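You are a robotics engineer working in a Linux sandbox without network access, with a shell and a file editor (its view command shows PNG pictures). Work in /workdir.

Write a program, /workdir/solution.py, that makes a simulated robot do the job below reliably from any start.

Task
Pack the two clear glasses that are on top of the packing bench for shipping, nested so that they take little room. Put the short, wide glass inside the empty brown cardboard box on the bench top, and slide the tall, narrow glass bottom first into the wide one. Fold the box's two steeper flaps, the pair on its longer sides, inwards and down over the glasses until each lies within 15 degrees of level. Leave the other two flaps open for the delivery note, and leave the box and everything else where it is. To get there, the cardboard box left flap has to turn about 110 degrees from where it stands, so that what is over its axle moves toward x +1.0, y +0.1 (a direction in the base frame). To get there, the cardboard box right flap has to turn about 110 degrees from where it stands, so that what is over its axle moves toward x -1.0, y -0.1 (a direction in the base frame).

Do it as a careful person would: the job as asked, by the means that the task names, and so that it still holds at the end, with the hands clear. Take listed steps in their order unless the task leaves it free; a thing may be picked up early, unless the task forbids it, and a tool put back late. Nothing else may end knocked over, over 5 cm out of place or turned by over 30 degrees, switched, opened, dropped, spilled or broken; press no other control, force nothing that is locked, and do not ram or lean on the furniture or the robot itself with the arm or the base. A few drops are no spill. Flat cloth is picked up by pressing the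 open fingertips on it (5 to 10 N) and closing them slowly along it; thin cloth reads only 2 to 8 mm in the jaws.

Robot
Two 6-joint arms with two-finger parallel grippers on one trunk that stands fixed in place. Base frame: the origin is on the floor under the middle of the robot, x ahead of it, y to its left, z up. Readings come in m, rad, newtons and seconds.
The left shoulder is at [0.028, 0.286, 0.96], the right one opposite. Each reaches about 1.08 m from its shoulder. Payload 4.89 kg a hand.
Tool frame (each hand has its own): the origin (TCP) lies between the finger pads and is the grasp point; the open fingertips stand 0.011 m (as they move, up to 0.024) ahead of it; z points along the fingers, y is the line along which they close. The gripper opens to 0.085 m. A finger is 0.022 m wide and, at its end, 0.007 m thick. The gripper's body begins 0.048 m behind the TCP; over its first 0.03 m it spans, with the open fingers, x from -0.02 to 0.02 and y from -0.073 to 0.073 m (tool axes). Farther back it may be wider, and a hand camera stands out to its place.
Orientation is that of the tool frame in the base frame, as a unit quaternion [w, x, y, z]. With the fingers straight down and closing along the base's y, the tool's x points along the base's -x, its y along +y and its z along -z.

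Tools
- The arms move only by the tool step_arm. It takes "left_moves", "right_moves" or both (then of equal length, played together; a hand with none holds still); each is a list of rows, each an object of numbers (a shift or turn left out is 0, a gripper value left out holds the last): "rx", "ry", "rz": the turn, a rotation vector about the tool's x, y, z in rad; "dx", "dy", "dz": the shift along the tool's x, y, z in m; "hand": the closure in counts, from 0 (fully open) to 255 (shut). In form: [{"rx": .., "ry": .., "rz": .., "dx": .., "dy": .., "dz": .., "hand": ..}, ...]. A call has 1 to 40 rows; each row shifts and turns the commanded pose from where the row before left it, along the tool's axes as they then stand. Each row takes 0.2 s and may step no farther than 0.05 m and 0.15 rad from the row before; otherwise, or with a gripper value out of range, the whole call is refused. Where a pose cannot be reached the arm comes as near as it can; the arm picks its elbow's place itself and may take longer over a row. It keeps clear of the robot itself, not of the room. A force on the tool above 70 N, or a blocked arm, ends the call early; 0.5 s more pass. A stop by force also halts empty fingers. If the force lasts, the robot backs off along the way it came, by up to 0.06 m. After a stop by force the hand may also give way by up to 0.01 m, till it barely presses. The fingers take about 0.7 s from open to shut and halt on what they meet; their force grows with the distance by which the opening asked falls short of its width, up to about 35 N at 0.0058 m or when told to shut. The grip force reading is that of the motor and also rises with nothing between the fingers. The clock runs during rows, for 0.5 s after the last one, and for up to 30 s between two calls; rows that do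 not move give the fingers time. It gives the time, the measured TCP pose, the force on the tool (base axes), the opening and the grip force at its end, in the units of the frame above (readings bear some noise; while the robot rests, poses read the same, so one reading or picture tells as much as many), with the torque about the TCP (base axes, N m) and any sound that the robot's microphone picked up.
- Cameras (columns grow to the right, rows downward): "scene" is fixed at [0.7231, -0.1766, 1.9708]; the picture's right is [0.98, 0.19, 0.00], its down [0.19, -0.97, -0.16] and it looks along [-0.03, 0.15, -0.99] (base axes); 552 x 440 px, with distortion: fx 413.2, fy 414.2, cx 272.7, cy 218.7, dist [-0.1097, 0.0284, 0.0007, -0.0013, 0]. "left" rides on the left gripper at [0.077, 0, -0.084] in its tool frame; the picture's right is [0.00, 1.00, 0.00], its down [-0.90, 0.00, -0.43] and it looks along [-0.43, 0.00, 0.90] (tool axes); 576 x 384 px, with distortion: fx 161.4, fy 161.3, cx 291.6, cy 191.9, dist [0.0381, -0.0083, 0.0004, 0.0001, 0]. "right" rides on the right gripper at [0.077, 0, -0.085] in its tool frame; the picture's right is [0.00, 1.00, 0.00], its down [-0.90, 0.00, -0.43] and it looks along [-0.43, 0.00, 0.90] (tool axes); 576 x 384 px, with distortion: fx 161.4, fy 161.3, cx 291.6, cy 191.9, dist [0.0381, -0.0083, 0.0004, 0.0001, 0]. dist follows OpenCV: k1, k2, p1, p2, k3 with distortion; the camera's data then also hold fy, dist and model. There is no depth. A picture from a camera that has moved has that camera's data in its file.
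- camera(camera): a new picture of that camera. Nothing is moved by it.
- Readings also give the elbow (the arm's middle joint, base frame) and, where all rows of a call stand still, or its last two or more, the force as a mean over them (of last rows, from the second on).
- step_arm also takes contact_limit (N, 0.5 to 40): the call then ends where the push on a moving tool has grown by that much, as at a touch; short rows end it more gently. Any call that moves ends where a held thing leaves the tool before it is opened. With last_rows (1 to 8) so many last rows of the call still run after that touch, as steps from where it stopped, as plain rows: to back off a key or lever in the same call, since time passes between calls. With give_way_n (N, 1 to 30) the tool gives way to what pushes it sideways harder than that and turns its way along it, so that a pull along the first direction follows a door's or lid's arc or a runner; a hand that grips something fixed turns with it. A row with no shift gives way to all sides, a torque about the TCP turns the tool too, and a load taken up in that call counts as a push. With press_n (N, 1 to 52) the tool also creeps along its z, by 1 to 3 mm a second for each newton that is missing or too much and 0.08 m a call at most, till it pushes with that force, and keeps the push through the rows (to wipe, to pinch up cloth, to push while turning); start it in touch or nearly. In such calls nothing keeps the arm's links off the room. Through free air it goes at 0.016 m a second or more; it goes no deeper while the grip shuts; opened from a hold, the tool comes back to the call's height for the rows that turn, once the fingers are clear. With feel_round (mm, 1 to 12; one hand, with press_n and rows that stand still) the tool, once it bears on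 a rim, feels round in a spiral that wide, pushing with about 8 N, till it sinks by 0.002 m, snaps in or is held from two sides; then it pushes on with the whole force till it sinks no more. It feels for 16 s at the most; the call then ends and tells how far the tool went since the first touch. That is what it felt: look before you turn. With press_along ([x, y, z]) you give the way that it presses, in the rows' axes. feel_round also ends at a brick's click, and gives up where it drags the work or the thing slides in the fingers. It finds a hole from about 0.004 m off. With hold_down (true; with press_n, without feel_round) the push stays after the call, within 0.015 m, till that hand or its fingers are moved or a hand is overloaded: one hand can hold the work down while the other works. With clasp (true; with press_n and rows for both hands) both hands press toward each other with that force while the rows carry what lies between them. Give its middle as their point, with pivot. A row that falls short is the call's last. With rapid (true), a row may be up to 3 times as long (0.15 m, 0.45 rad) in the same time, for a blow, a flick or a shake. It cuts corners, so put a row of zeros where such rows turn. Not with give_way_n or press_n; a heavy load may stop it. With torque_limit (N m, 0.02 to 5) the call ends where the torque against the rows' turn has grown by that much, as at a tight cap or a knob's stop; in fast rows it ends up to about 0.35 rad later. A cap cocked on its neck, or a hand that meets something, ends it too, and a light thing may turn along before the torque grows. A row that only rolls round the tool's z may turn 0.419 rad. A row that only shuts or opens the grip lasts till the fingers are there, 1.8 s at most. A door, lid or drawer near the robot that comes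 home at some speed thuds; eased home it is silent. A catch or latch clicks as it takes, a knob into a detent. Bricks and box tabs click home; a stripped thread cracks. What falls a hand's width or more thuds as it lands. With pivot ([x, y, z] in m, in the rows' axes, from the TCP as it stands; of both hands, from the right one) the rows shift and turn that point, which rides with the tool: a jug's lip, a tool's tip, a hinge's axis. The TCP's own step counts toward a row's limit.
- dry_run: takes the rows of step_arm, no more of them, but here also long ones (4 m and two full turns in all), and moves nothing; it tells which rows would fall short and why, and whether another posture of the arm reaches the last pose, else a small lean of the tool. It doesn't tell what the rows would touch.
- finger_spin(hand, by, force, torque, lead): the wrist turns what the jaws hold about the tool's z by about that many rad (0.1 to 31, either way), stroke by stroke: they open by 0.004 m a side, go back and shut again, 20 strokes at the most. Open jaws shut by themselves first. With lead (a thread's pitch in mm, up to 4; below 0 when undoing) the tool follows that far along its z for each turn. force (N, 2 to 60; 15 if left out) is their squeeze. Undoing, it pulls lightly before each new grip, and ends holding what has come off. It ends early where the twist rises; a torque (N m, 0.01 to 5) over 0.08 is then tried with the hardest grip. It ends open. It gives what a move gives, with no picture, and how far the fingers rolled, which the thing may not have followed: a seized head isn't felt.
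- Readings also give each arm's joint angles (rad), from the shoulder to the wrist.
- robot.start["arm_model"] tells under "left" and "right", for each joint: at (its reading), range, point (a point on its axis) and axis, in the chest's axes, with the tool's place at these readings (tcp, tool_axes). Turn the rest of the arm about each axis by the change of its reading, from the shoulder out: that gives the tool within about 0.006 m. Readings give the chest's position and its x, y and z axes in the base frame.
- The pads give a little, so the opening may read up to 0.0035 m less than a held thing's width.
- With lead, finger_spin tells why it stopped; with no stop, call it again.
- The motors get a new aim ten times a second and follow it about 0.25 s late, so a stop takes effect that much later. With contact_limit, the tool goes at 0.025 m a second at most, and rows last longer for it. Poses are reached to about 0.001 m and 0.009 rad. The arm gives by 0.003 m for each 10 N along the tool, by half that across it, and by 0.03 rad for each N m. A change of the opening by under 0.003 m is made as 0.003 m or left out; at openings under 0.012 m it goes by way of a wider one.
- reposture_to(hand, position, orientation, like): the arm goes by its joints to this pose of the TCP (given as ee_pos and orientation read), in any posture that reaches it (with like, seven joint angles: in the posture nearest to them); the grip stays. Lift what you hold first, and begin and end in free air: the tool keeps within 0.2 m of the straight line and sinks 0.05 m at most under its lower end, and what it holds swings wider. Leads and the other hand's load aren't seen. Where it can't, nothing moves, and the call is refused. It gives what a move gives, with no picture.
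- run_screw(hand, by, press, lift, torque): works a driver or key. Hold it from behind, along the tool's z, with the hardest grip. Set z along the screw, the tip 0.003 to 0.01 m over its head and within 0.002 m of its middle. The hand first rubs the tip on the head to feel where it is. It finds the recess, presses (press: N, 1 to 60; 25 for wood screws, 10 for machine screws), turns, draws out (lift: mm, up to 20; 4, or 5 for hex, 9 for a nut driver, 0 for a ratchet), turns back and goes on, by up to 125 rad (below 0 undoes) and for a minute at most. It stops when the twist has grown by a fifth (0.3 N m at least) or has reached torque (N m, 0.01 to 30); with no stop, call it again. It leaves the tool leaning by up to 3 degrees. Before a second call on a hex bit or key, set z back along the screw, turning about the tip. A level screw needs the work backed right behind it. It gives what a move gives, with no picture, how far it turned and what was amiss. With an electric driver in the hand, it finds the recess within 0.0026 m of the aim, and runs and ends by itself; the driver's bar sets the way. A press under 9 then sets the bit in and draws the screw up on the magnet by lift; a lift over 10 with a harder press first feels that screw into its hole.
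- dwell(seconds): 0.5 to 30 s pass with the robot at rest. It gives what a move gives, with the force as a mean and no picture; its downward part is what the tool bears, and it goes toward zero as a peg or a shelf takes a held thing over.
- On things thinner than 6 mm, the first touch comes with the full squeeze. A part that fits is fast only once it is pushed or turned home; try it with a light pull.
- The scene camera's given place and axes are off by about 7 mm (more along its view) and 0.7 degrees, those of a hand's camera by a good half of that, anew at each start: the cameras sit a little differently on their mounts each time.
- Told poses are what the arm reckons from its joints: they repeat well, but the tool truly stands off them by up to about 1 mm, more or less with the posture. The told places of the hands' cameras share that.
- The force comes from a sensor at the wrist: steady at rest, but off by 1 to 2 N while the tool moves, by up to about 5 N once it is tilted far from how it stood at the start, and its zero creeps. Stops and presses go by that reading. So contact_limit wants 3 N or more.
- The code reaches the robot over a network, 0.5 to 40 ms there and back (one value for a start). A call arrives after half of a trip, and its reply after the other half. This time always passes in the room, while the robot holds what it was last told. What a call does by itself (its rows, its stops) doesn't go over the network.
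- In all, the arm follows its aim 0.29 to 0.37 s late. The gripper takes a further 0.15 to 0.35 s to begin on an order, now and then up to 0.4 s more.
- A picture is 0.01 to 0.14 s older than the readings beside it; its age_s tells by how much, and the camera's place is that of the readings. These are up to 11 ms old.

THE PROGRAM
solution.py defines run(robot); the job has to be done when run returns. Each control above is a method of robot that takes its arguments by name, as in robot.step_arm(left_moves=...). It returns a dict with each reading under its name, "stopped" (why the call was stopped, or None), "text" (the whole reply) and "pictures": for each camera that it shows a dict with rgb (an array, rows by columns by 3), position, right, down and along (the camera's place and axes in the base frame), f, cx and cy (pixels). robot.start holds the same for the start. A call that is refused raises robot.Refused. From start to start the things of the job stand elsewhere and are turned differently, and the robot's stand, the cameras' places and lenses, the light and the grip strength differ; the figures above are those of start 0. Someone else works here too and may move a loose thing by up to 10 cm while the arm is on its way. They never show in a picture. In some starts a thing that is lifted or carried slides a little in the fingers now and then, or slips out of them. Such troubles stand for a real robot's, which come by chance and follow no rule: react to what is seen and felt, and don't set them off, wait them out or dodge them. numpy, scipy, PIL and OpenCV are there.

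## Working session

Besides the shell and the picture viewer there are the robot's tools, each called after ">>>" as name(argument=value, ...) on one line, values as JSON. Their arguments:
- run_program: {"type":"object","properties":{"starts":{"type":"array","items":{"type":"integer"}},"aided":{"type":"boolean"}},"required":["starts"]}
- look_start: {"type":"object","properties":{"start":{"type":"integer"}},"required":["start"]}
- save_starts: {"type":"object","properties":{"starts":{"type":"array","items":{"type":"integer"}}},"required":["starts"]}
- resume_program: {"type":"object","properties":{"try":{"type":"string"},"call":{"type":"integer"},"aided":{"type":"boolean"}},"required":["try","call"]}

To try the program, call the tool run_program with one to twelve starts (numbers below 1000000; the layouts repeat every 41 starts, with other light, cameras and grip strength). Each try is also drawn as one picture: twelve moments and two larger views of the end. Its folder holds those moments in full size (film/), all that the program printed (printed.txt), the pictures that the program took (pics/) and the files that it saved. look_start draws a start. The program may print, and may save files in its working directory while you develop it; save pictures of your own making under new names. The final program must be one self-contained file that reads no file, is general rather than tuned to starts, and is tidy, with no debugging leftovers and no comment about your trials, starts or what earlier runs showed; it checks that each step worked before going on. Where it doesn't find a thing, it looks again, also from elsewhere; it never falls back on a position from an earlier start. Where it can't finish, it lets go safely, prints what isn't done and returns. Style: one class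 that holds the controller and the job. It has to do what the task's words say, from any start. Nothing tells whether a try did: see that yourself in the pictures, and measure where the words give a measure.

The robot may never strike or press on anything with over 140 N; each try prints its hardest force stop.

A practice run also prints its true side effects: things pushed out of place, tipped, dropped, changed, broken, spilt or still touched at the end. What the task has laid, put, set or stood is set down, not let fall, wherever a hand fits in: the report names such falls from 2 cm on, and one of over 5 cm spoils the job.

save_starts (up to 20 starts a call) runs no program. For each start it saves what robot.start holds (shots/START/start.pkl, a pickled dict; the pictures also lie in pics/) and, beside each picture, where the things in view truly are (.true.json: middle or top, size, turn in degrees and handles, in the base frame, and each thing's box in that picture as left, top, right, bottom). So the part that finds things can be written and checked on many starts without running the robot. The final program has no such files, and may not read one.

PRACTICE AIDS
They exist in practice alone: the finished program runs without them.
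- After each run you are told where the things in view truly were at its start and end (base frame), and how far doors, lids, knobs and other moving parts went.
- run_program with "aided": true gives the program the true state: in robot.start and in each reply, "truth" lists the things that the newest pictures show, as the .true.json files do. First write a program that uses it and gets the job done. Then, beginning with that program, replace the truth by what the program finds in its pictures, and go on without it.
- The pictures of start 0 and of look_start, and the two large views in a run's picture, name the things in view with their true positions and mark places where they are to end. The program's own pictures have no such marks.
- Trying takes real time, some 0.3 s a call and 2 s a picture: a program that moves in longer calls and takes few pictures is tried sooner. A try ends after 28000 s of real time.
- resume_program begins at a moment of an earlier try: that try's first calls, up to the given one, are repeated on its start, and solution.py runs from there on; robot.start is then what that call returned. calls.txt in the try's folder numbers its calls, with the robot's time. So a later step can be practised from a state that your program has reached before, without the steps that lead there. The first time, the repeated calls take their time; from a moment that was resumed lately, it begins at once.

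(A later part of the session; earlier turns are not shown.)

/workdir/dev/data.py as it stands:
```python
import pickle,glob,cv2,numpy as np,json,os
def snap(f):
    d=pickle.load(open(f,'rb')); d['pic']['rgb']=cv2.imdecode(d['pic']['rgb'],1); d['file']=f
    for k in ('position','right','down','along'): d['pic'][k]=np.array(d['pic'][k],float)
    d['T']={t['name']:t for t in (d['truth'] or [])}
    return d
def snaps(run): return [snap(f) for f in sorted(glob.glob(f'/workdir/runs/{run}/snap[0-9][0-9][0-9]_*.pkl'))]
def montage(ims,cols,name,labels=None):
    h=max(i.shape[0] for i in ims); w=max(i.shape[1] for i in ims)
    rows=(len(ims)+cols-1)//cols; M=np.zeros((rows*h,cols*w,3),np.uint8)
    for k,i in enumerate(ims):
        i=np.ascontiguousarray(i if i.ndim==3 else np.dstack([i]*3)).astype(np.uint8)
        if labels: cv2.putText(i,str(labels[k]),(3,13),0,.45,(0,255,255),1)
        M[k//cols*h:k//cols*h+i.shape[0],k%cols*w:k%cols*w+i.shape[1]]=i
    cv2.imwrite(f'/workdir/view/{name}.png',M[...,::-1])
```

```bash
cd /workdir; awk '/DBG rescue/{n++} n==1' runs/038_start218/log.txt | head -16 | cut -c1-230; echo ...; grep "lying" runs/038_start218/log.txt | cut -c1-70 | awk 'NR<=4 || NR>=27'; echo; awk '/DBG rescue/{n++} n==15' runs/038_start218/log.txt | head -14 | cut -c1-230; echo; awk '/DBG rescue/{n++} n==17' runs/038_start218/log.txt | head -14 | cut -c1-230
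```

```text
DBG rescue left 2.44 0.0 0.0137
DBG  route left clear [168.  35.  35.]
DBG   send left 40 t 149.5 [ 0.2 -0.3  1. ] [-1.3  1.4  0.3] [0.4, 0.1, 0.2] 0.0852  []
DBG   send left 15 t 153.2 [0.5 0.  0. ] [ 1.4 -0.8 -1.5] [0.2, -0.2, 0.5] 0.0852  []
DBG   look 11 left rescue<recover
DBG    lying 7 0.38 [0.8242 0.0195 0.7141]
DBG   send left 4 t 160.2 [-0.2  0.4  0.3] [-4.5 -2.8  0.9] [0.4, -0.2, 0.1] 0.0852  []
DBG   send left 11 t 163.0 [-0.3  0.2  0.3] [-3.6 -2.3  0.7] [0.6, -0.1, 0.6] 0.0852  []
DBG   send left 6 t 167.5 [-1.1 -2.4 11.6] [ -4.7   9.6 -14.4] [-0.6, -1.4, 12.4] 0.0 stopped in row 6 (left hand): the held thing left the tool; the commanded pose is now the measured one []
DBG  route left clear [-10.1 -10.1   2.5]
DBG   send left 34 t 169.3 [ 38.3 117.3  35.3] [-89.7   5.8 174.5] [0.6, -0.1, -0.6] 0.0 stopped in row 5 (left hand): the held thing left the tool; the commanded pose is now the measured one []
DBG   send left 6 t 173.1 [-0.4 -0.3  0. ] [ 0. -0.  0.] [0.3, -0.1, -0.4] 0.0852  []
DBG  route left clear [ 35.  35. 115.]
DBG   send left 27 t 179.5 [-1.3 -1.2  1.1] [-2.5  0.   0.3] [-0.4, -0.5, 0.0] 0.0852  []
DBG   look 12 scene tour<locate_glasses
DBG    glass scene short 0.28 0.34 [0.6342 0.1459 0.82  ]
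...
DBG    lying 6 0.28 [0.8191 0.0217 0.672 ]
DBG    lying 7 0.38 [0.8242 0.0195 0.7141]
DBG    lying 6 0.3 [0.8303 0.0239 0.8724]
DBG    lying 7 0.36 [0.8308 0.0214 0.8248]
DBG    lying 6 0.28 [0.8253 0.0338 0.8093]
DBG    lying 7 0.35 [0.8247 0.0323 0.8271]
DBG    lying 6 0.27 [0.8195 0.0294 0.8739]
DBG    lying 7 0.33 [0.8255 0.0361 0.9069]
DBG    lying 6 0.31 [ 0.7683 -0.1247  0.8569]
DBG    lying 7 0.33 [ 0.7706 -0.1251  0.8526]
DBG    lying 6 0.31 [ 0.769  -0.1259  0.8389]
DBG    lying 7 0.32 [ 0.771  -0.1262  0.8481]
DBG    lying 6 0.3 [ 0.7682 -0.1246  0.8558]
DBG    lying 7 0.32 [ 0.7704 -0.1263  0.8531]
DBG    lying 6 0.29 [ 0.7693 -0.124   0.8448]
DBG    lying 7 0.31 [ 0.7712 -0.1261  0.8466]
DBG    lying 6 0.29 [ 0.7694 -0.1267  0.8667]
DBG    lying 7 0.31 [ 0.7727 -0.1276  0.835 ]

DBG rescue left 2.44 0.0 0.0137
DBG  route left clear [166.6  35.   35. ]
DBG   send left 40 t 1188.7 [ 0.5 -0.5 -0.4] [1.4 3.4 0.1] [0.2, -0.5, -0.2] 0.0852  []
DBG   send left 16 t 1192.6 [ 0.4 -0.7 -0.3] [-2.2 -0.3 -1.2] [0.5, -0.7, 0.5] 0.0852  []
DBG   look 109 left rescue<recover
DBG    lying 7 0.33 [0.8255 0.0361 0.9069]
DBG   send left 4 t 1201.3 [ 0.6 -0.5  0. ] [ 0.7  0.9 -4.3] [0.2, -1.0, 0.2] 0.0852  []
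DBG   send left 11 t 1204.2 [ 0.7 -0.1 -0.1] [ 0.5  0.7 -3.5] [0.4, -0.6, 0.4] 0.0852  []
DBG   send left 6 t 1208.0 [ 0.6 -0.3  0.2] [-0.4 -0.6 -5.2] [0.3, -0.6, -2.6] 0.0732  []
DBG  route left clear [-18.7 -18.7   2.5]
DBG   send left 31 t 1215.3 [-0.1  0.1 -0.5] [-1.4  2.5 -0.8] [0.2, -0.6, -2.2] 0.0732  []
DBG   send left 40 t 1218.4 [  1.    0.3 117.7] [1.3 1.2 0.5] [-0.1, -0.7, -2.3] 0.0732 stopped in row 13 (left hand): the force on the tool changed by as much as was asked; the commanded pose now l []
DBG   send left 3 t 1221.0 [-1.   0.4 -0.3] [1.  0.9 0.4] [0.1, -0.3, 0.1] 0.0852  []
DBG  route left clear [ 35.   33.9 115. ]

DBG rescue left 2.18 0.0 0.0143
DBG  route left clear [166.8  35.   35. ]
DBG   send left 40 t 1352.6 [-1.3 -0.4 -0.2] [1.9 3.8 1.4] [0.8, -0.1, -0.1] 0.0848  []
DBG   send left 10 t 1355.3 [-1.  -0.1 -0.1] [ 0.   0.1 -1.1] [0.5, -0.4, 0.3] 0.0848  []
DBG   look 123 left rescue<recover
DBG    lying 7 0.32 [ 0.771  -0.1262  0.8481]
DBG   send left 4 t 1362.8 [-0.6  0.3 -0.2] [-0.  -0.8 -1.4] [0.4, -0.3, -0.1] 0.0848  []
DBG   send left 11 t 1365.7 [-0.6  0.6  1. ] [-0.  -0.6 -1.1] [0.8, -0.3, 0.0] 0.0848  []
DBG   send left 6 t 1371.0 [-0.2  0.1  0.2] [-0.  -0.5 -0.9] [0.6, -0.3, -0.4] 0.0852  []
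DBG  route left clear [ 35.  35. 115.]
DBG   send left 28 t 1377.7 [1.2 0.5 1.1] [-4.4  0.4  6.8] [0.6, -0.3, 0.1] 0.0852  []
DBG   look 124 scene tour<locate_glasses
DBG    glass scene short 0.28 0.33 [0.6352 0.1472 0.82  ]
DBG  route right clear [115.   94.8 102. ]
```

```bash
cd /workdir/dev; cat > r11.py <<'E'
from data import *
ims=[];labs=[]
for run,ks in (('037_start217',(12,13)),('038_start218',(11,123))):
    for k in ks:
        s=snap(glob.glob(f'/workdir/runs/{run}/snap{k:03d}_*.pkl')[0]); ims.append(s['pic']['rgb']); labs.append(f'{run[4:]} {k}')
montage(ims,2,'m',labs)
E
python3 r11.py; grep -n "step_arm" ../runs/038_start218/calls.txt | wc -l; awk '/DBG rescue/{n++} n>=1 && n<=14' ../runs/038_start218/log.txt | grep "send left 6 " | cut -c22-150 | head -16; ls ../runs/038_start218/pics | wc -l; du -sh ../runs; df -h /workdir | tail -1
```

```text
334
67.5 [-1.1 -2.4 11.6] [ -4.7   9.6 -14.4] [-0.6, -1.4, 12.4] 0.0 stopped in row 6 (left hand): the held thing left the tool; the 
73.1 [-0.4 -0.3  0. ] [ 0. -0.  0.] [0.3, -0.1, -0.4] 0.0852  []
44.3 [-0.2 -0.1 -0.6] [1.4 0.7 0.1] [0.2, -0.6, -0.4] 0.0852  []
16.1 [ 0.2  0.1 -0.6] [0.6 0.5 0. ] [0.1, -0.5, -0.2] 0.0852  []
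88.6 [-0.1 -0.1 -0.1] [ 1.3 -1.3 -1.3] [0.4, -0.1, -0.8] 0.0852  []
61.1 [-0.1  0.3 -0.7] [-1.3  0.8 -1.7] [0.1, -0.5, -0.4] 0.0852  []
34.0 [0.1 0.3 0.2] [ 2.  -2.1 -1. ] [0.2, -0.1, -0.3] 0.0852  []
07.4 [-0.2 -0.5 -0.6] [1.8 1.7 1.2] [0.2, -0.1, -0.4] 0.0852  []
80.0 [-0.  -0.1 -0.2] [ 3.3 -3.4  2.3] [0.0, -0.6, -0.5] 0.0852  []
54.4 [ 0.1 -0.5  0.1] [ 1.7 -0.4  1. ] [0.0, -0.8, -0.4] 0.0852  []
29.7 [-0.4 -0.4  0. ] [ 1.4 -1.8 -1.4] [0.3, -0.4, -0.3] 0.0852  []
05.2 [-0.3 -0.1  0.1] [-0.1  2.7  2. ] [0.4, -0.2, -0.4] 0.0852  []
82.0 [ 0.1 -0.2 -0.4] [-1.  -1.  -0.9] [0.4, -0.2, -0.3] 0.0852  []
058.7 [ 0.1 -0.  -0.9] [-1.8 -1.2  1.9] [0.5, -0.3, -0.2] 0.0852  []
132.5 [ 0.1  0.1 -0.2] [-2.3  0.   1.1] [0.6, -0.5, -0.3] 0.0852  []
292
4.8G	../runs
/dev/vda        252G  6.6G   75G   9% /
```

View /workdir/view/m.png

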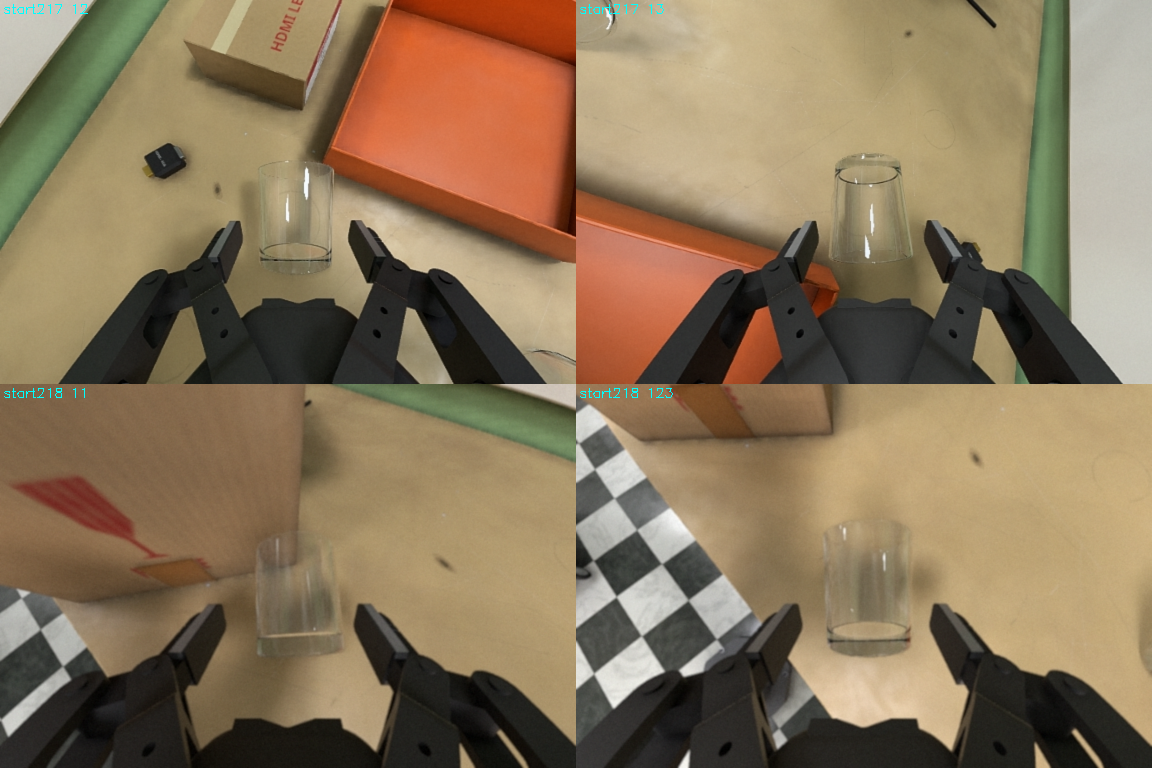

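```bash
cd /workdir; ls dev; wc -l dev/p*.py; md5sum solution.py dev/safe.py; cat dev/mk.sh dev/fin.sh dev/mkr.sh dev/mkd.sh
```

```text
a.txt
b.txt
base.py
bm.py
bx.py
cal0.pkl
cal1.pkl
chd.py
chk.py
cl.py
cl2.py
cmp.py
data.py
e1.py
e2.py
e3.py
e4.py
ed.py
ex1.py
ex2.py
ex3.py
ex4.py
ex5.py
ex6.py
fin.sh
final.py
final_v024.py
final_v026.py
final_v030.py
flap.pkl
flap0.pkl
flap1.pkl
h.pkl
h0.pkl
h1.pkl
held.pkl
inbox.py
ld2.py
ly0.py
ly1.py
ly2.py
ly3.py
ly4.py
lyd.py
mk.sh
mkd.sh
mkr.sh
nudge.py
offl.py
old
ov.py
p1_head.py
p2_kin.py
p3_move.py
p4_see.py
p5_job.py
p6_dbg.py
p7_resume.py
p8_drop.py
p9_collect.py
p9_once.py
pf.py
q1.py
q2.py
r1.py
r10.py
r11.py
r2.py
r3.py
r4.py
r5.py
r6.py
r7.py
r8.py
r9.py
rep.py
rp.py
rp35.py
safe.py
seq.py
sl.py
study.py
study2.py
sw.py
sw2.py
sw3.py
sw4.py
sw5.py
swf.py
swf_rep.py
t1.py
t2.py
t3.py
t4.py
t5.py
t6.py
tv.pkl
tv.py
tv2.py
tv3.py
v0.py
v1.py
v2.py
v2b.py
v3.py
v4.py
v5.py
v6.py
v7.py
v8.py
v9.py
w1.py
w2.py
w3.py
w4.py
w5.py
w6.py
w7.py
w8.py
  119 dev/p1_head.py
  420 dev/p2_kin.py
  101 dev/p3_move.py
  498 dev/p4_see.py
  244 dev/p5_job.py
   20 dev/p6_dbg.py
   30 dev/p7_resume.py
   25 dev/p8_drop.py
   29 dev/p9_collect.py
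   14 dev/p9_once.py
   22 dev/pf.py
 1522 total
7ed3c6ab3822017f3adeeab9b8fc170c  solution.py
7ed3c6ab3822017f3adeeab9b8fc170c  dev/safe.py
cd /workdir/dev; cat p1_head.py p2_kin.py p3_move.py p4_see.py p5_job.py p6_dbg.py > ../solution.py; python3 -m pyflakes ../solution.py 2>/dev/null; python3 -c "compile(open('/workdir/solution.py').read(),'s','exec')"
cd /workdir/dev; cat p1_head.py p2_kin.py p3_move.py p4_see.py p5_job.py | grep -v DBG > final.py; python3 -m pyflakes final.py 2>/dev/null; python3 -c "compile(open('/workdir/dev/final.py').read(),'s','exec')"; wc -l final.py
cd /workdir/dev; sh mk.sh; cat p7_resume.py >> ../solution.py
case $1 in
217) echo "SETUP=('030_start217','009',(.775,.139,136),'right',0,([.951,-.29,.82],[.667,-.303,.82]))";;
218) echo "SETUP=('030_start218','007',(.82,.189,-139),'left',0,([.915,-.114,.82],[.95,-.381,.82]))";;
*) echo "SETUP=$1";;
esac >> ../solution.py
cd /workdir/dev; sh mk.sh; cat p8_drop.py p9_once.py >> ../solution.py; python3 -c "compile(open('/workdir/solution.py').read(),'s','exec')"
```

```bash
cd /workdir; cat dev/p1_head.py; cat dev/p5_job.py
```

```text
"""Pack two glasses, nested, into the cardboard box and fold its two steep flaps."""

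from collections import namedtuple
from contextlib import suppress
from itertools import product

import cv2
import numpy as np
from scipy import ndimage
from scipy.spatial.transform import Rotation

UP = np.array([0.0, 0.0, 1.0])
HANDS = ("right", "left")

# The right arm (the left one is its mirror image); lengths in m, joints in rad.
ARM_BASE = np.array([0.06, -0.42, 0.96])
UPPER_ARM, FOREARM, WRIST_OFFSET, WRIST_LINK, TOOL_LENGTH = 0.425, 0.392, 0.134, 0.1, 0.242
MIRROR = {"right": np.array([1.0, 1.0, 1.0]), "left": np.array([1.0, -1.0, 1.0])}
JOINT_LOW = np.array([-1.3, -1.0, 0.0, 0.0, 0.3, -3.05])
JOINT_HIGH = np.array([1.3, 1.9, 2.6, 4.2, 2.84, 3.05])
PARKED = np.array([-0.85, -0.35, 1.6, 1.25, 1.57, 0.0])
OPEN, SHUT, OPEN_GAP = 0, 255, 0.085
TOUCH = 4  # the force in N that counts as a touch
# Balls fill the hand and the arm: how many are in the shut pads and fingers, and the arm's radii.
PAD_BALLS, FINGER_BALLS = 14, 26
FOREARM_RADIUS = 0.056
ARM_RADII = np.r_[np.full(6, FOREARM_RADIUS), 0.043, 0.048, np.full(5, 0.041)]

# A hand's camera in tool axes, as designed.
CAMERA_PLACE = np.array([0.077, 0.0, -0.085])
CAMERA_AXES = Rotation.from_rotvec([-0.3488, -0.3493, 1.5425]).as_matrix()
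# A picture with its camera's pose and lens, and the balls that filled the arms when it was taken.
View = namedtuple("View", "camera position axes lens shade edges lines arms")
# The least scores of an outline: where the thing is expected, and where it may be anywhere.
BOX_SEEN = 0.45
GLASS_SEEN, GLASS_FOUND, GLASS_PLAIN = 0.4, 0.5, 0.62
LYING_SEEN, LYING_FOUND = 0.15, 0.21
# Where to look from: the hand, its x and y from the box, and its camera's heading.
VANTAGES = (("right", -0.13, -0.2, 0.9), ("right", -0.1, -0.45, 0.3), ("right", -0.08, 0, -0.1),
            ("left", -0.08, 0, 0.2), ("left", -0.13, 0.2, -0.9), ("left", -0.1, 0.4, -0.3))
VANTAGE_HEIGHT, VANTAGE_TILT = 1.2, 0.65

# The room.
BENCH_TOP, CLUTTER_TOP, WALL_X = 0.82, 0.93, 1.2
BENCH_MIDDLE, BENCH_SPAN = np.array([0.85, 0.0, BENCH_TOP]), (0.28, 0.58)
CARRY_X = 0.7  # a glass is carried no nearer to the bench's front edge than this, where it can be
SHELF_CORNER = (0.97, 1.40)  # x and z of its lower front edge
BENCH_TOOLS_CORNER = (0.93, 0.42, 1.07)  # they stand beyond this x and y, up to this z

# The box: u runs across the hinges of the steep flaps, v along them.
HALF_U, HALF_V, BOX_TOP, BOX_FLOOR = 0.102, 0.122, 0.993, 0.826
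FLAP_LENGTH, FLAP_HALF_WIDTH = 0.122, 0.116
STEEP, SHALLOW, FOLDED, FOLDED_ENOUGH = np.radians([25.0, 60.0, -87.0, -77.0])
SIDES = (-1, 1)

# Heel and sole are the rings (radius, height) that a glass's bottom shows from above and aside.
Glass = namedtuple("Glass", "name radius rim height heel sole pad_depth")
WIDE = Glass("short wide glass", 0.0395, 0.0384, 0.092, (0.034, 0.007), (0.0328, 0.0105), 0.015)
TALL = Glass("tall narrow glass", 0.0320, 0.0299, 0.118, (0.031, 0.014), (0.0264, 0.0), 0.013)
GLASSES = (WIDE, TALL)
NESTED_RISE, NESTED_OFFSET = 0.012, 0.014

# How a glass sits in the hand: the fingers' tilt when it is upright, and its foot in tool axes.
Grip = namedtuple("Grip", "glass tilt foot")
TILTS = np.radians([-55, -40, -25, *range(-10, 56, 5)])
NESTING_TILTS = np.radians(np.arange(0, 36, 5))
LOW_CAMERA = np.radians(-15)  # tilted beyond this, the hand fits under a flap but sees poorly
# Grips for a lying glass, as tilt and share of its height, and the hand's lean round its axis.
LYING_GRIPS = ((-0.96, 0.8), (-0.7, 0.85), (1.57, 0.5), (-1.57, 0.5), (2.18, 0.2), (2.44, 0.15))
ROLLS = np.linspace(-0.48, 0.48, 9)
STANDING_TILT = 1.0  # a grip tilted less than this can stand the glass up
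HEADINGS = np.radians(np.arange(-180, 180, 7.5))
HOVER = 0.048
AMPLE, ROOMY, TIGHT = 0.024, 0.016, 0.003


def unit(vectors):
    return vectors / np.linalg.norm(vectors, axis=-1, keepdims=True)


def dot(a, b):
    return (a * b).sum(-1)


def vec(*parts):
    return np.stack(np.broadcast_arrays(*parts), -1)


def turned(rotations, vectors):
    return np.einsum("...ij,...j->...i", rotations, vectors)


def beyond(*excesses):
    """Distance to a block, from how far a point lies outside it along each axis."""
    return np.sqrt(sum(np.maximum(excess, 0) ** 2 for excess in excesses))


def grid(*axes):
    return np.stack(np.meshgrid(*axes, indexing="ij"), -1).reshape(-1, len(axes))


class GlassPacker:
    """Controller and job: sees the bench, plans both arms round the box, and packs it."""

    def __init__(self, robot):
        self.robot = robot
        self.state = robot.start
        self.random = np.random.default_rng(0)
        self.aim = {hand: self.measured_pose(hand) for hand in HANDS}
        self.mount = {hand: CAMERA_PLACE for hand in HANDS}
        self.pad_edges = {hand: [] for hand in HANDS}
        self.scene_shift = np.zeros(3)
        self.box = None
        self.flaps = {side: STEEP for side in SIDES}
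        self.spots = None
        self.feet = {}
        self.measured, self.boxed = set(), set()
        self.held = self.held_pose = None

    # ---------------------------------------------------------------- the job

    def holds(self, hand, glass):
        return abs(self.state[hand + "_finger_gap"] - 2 * glass.radius) < 0.006

    def is_nested(self):
        """Whether the tall glass stands in the wide one, and that in the box."""
        return (len(self.feet) == len(GLASSES) and self.in_box(self.feet[WIDE])
                and np.linalg.norm((self.feet[TALL] - self.feet[WIDE])[:2]) < NESTED_OFFSET)

    def is_packed(self, glass):
        """Whether a close look found the glass in its place; the wide one must admit the tall."""
        if glass not in self.measured or not self.in_box(self.feet[glass]):
            return False
        if glass is TALL or self.is_nested():
            return self.is_nested()
        grips = [self.grip_at(TALL, tilt) for tilt in TILTS]
        return any(self.targets(hand, grips)[1].max() > TIGHT for hand in HANDS)

    def hover(self, hand, position, axes, look_before=None, rise=HOVER):
        """Travel to just above a tool pose; False if that didn't come off."""
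        self.make_way(hand)
        above = position + rise * self.way_up(axes)
        return self.travel(hand, self.inverse(hand, above, axes)[0], look_before)

    def take(self, hand, grip, position, axes):
        """Go down to a tool pose, grip the glass there and lift it; False if it wasn't gripped."""
        above = position + HOVER * self.way_up(axes)
        line_up = np.linspace(self.aim[hand][0], above, 4)[[1, 2, 3, 3]]
        if (self.send(hand, [(point, axes) for point in line_up])
                and self.slide(hand, position, 0.005, contact_limit=TOUCH)):
            self.set_fingers(hand, SHUT)
        if not self.holds(hand, grip.glass):
            self.let_go(hand)
            return False
        self.held, self.held_pose = grip, None
        if grip.glass in self.feet and grip.tilt > LOW_CAMERA:
            self.held_pose = self.fit_held(self.look(hand))
        self.forget(grip.glass)
        self.rise(hand, HOVER)
        return True

    def let_go(self, hand):
        self.held = None
        self.set_fingers(hand, OPEN)
        self.rise(hand, HOVER)

    def set_down(self, hand):
        """Lower the held glass right where it is, till it touches, and let go of it."""
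        if self.holds(hand, self.held.glass):
            self.slide(hand, self.aim[hand][0] - 0.4 * UP, 0.004, contact_limit=TOUCH)
        self.let_go(hand)

    def destination(self, hand, spot):
        """Foot point and heading for the held glass: in the box, or on the bench near a spot."""
        glass = self.held.glass
        if spot is None and (glass is WIDE or WIDE in self.feet and self.in_box(self.feet[WIDE])):
            feet, margins, headings = self.targets(hand, [self.held])
            if margins.max() > 0:
                print('DBG  destination', margins.max().round(4), np.round(self.box_coordinates(feet[margins.argmax()]), 3))
                return feet[margins.argmax()], headings[margins.argmax(), 0]
        spots = self.free_spots(glass)
        margins, headings = self.stances(hand, [self.held], spots)
        way = np.linalg.norm(spots - (self.aim[hand][0] if spot is None else spot), axis=1)
        best = (np.minimum(margins[:, 0], ROOMY) - 0.03 * way).argmax()
        print('DBG  relay spot', spots[best], margins[best].round(4))
        return spots[best], headings[best, 0]

    def lower(self, hand, position, leeway):
        """Feel the way down to a tool position; True if the load comes to rest about there."""
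        above = self.aim[hand][0]
        if self.slide(hand, position + 0.015 * UP, 0.005, contact_limit=TOUCH):
            self.slide(hand, position - 0.018 * UP, 0.002, contact_limit=TOUCH)
        height = self.aim[hand][0][2] - position[2]
        print('DBG  touch at', height)
        if -leeway / 2 < height < leeway:
            return True
        print('DBG LOST touch', height)
        self.slide(hand, above)
        return False

    def note_slip(self, hand):
        """The glass has slipped out: get clear of it and look for it under the hand."""
        position, axes = self.aim[hand]
        glass, below, self.held = self.held.glass, position + axes @ self.held.foot, None
        print('DBG LOST', glass.name, below)
        self.feet[glass] = self.standing(glass, below)
        self.rise(hand, 0.03)
        self.set_fingers(hand, OPEN)
        self.measure(hand, glass)

    def put(self, hand, spot):
        """Carry the held glass into the box, or to a spot on the bench, and set it down.

        If it won't go into the box, it is set on the bench, to be taken afresh.
        """
        glass, misses = self.held.glass, 0
        for attempt in range(14):
            if not self.holds(hand, glass):
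                return self.note_slip(hand)
            if spot is None and (misses > 1 or attempt > 8):
                spot = self.aim[hand][0]
                self.measured.clear()
            foot, heading = self.destination(hand, spot)
            position, axes = self.grip_pose(self.held, foot, heading)
            if not self.in_box(foot):
                rise, pause, leeway = HOVER, 0.1, 0.032
            elif glass is WIDE:
                rise, pause, leeway = HOVER, 0.22, 0.016
            else:
                rise, pause, leeway = self.nesting_rise(), 0.16, 0.016
            arrived = self.hover(hand, position, axes, pause, rise)
            if self.in_box(self.aim[hand][0]):
                self.boxed.add(glass)
            if not arrived or self.glance(hand):
                continue
            if self.lower(hand, position, leeway) and self.holds(hand, glass):
                self.feet[glass] = foot
                self.let_go(hand)
                self.measure(hand, glass)
                return
            misses += 1
        self.set_down(hand)

    def lay_down(self, hand):
        """Lay the held glass on an open part of the bench, turned so that it can be stood up."""
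        glass = self.held.glass
        spots = self.free_spots(glass)
        openness = (np.linalg.norm(spots[:, None] - spots, axis=-1) < 0.1).sum(1)
        spots = spots[np.argsort(-openness)[:12]]
        poses = vec(spots[:, :1], spots[:, 1:2], HEADINGS).reshape(-1, 3)
        margins = [self.stroke_margin(hand, grip, *self.lying_grip_pose(grip, poses))
                   for grip in (self.held, self.grip_at(glass, *LYING_GRIPS[0]))]
        position, axes = self.lying_grip_pose(self.held, poses[np.min(margins, 0).argmax()])
        self.hover(hand, position, axes)
        self.set_down(hand)

    def rescue(self, glass, lying, views):
        """Look at a lying glass from close by, and stand it up or lay it where that can be done."""
        for _ in range(5):
            hand, grip, roll = self.plan_rescue(glass, lying)
            if not self.hover(hand, *self.lying_grip_pose(grip, lying, roll)):
                continue
            views.append(self.look(hand))
            pose, score = self.find_lying(views, glass, [lying])
            (x, y, turn), lying = pose - lying, pose
            if score < LYING_SEEN:
                return
            if score > LYING_FOUND and np.hypot(x, y) < 0.015 and np.cos(turn) > 0.993:
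                if not self.take(hand, grip, *self.lying_grip_pose(grip, lying, roll)):
                    return
                if abs(grip.tilt) < STANDING_TILT:
                    return self.put(hand, self.aim[hand][0])
                return self.lay_down(hand)

    def recover(self):
        """Find the missing glasses again, and see to one that has fallen over."""
        views = self.locate_glasses()
        fallen = {glass: self.find_lying(views, glass) for glass in GLASSES if glass not in self.feet}
        if not fallen:
            return
        glass = max(fallen, key=lambda each: fallen[each][1])
        lying, score = fallen[glass]
        if score < LYING_FOUND and self.sight_glasses(views[0], GLASS_FOUND):
            return
        if score < LYING_SEEN:
            raise RuntimeError(f"the {glass.name} can't be seen any more")
        self.rescue(glass, lying, views)

    def pack(self):
        """Put the wide glass into the box and the tall one into the wide one."""
        scene = self.locate_glasses()[0]
        if not self.sight_glasses(scene, GLASS_FOUND):
            raise RuntimeError("a glass can't be seen standing anywhere")
        self.map_bench(scene)
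        for _ in range(20):
            if len(self.feet) < len(GLASSES):
                self.recover()
                continue
            glass = next((each for each in GLASSES if not self.is_packed(each)), None)
            if glass is None:
                return
            hand, grip, heading, spot = self.plan_transfer(glass)
            if (self.hover(hand, *self.grip_pose(grip, self.feet[glass], heading), 0.11)
                    and self.measure(hand, glass) and not self.is_packed(glass)
                    and self.take(hand, grip, *self.grip_pose(grip, self.feet[glass], heading))):
                self.put(hand, spot)
        raise RuntimeError("the glasses couldn't be brought to their places")

    def fold(self, side):
        """Push a steep flap in and down with the shut fingers until it is seen to lie level."""
        for _ in range(8):
            plans = {hand: self.plan_fold(hand, side) for hand in HANDS}
            merits = [min(plans[each][0], 0.02) - 0.002 * self.is_parked(each) for each in HANDS]
            hand = HANDS[np.argmax(merits)]
            margin, positions, axes = plans[hand]
            print('DBG fold', side, hand, {h: round(p[0], 4) for h, p in plans.items()})
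            stroke = self.inverse(hand, positions, axes)[0]
            self.make_way(hand)
            if self.gap(hand) > 0:
                self.set_fingers(hand, SHUT)
            if margin < -TIGHT or not self.travel(hand, stroke[0], 0.1):
                continue
            self.follow(hand, stroke, np.zeros(len(stroke)))
            self.flaps[side] = FOLDED
            self.rise(hand, 0.05)
            views = self.look(hand), self.look("scene")
            self.track_box(*views)
            self.flaps[side] = self.flap_angle(side, views)
            print('DBG flaps', {k: np.degrees(v).round(1) for k, v in self.flaps.items()})
            if self.flaps[side] < FOLDED_ENOUGH:
                return
        raise RuntimeError("a steep flap doesn't come to lie level")

    def withdraw(self):
        """Set down what a hand still holds, and get both hands clear as far as that goes."""
        for hand in HANDS:
            with suppress(RuntimeError, self.robot.Refused):
                if self.held is not None and self.holds(hand, self.held.glass):
                    self.set_down(hand)
                self.park(hand)

    def run(self):
        steps = ["packing the glasses", "folding the near flap", "folding the far flap",
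                 "moving the hands clear"]
        try:
            for hand in HANDS:
                self.view(hand, self.state["pictures"][hand])
            self.locate_box()
            self.pack()
            steps.pop(0)
            for side in sorted(SIDES, key=lambda each: each * np.cos(self.box[2])):
                self.fold(side)
                steps.pop(0)
            for hand in HANDS:
                self.park(hand)
            print("Done: the glasses are nested in the box and both steep flaps lie level.")
        except (RuntimeError, self.robot.Refused) as trouble:
            print(f"Stopped because {trouble}. Not done: {', '.join(steps)}.")
            self.withdraw()


def run(robot):
    GlassPacker(robot).run()
```

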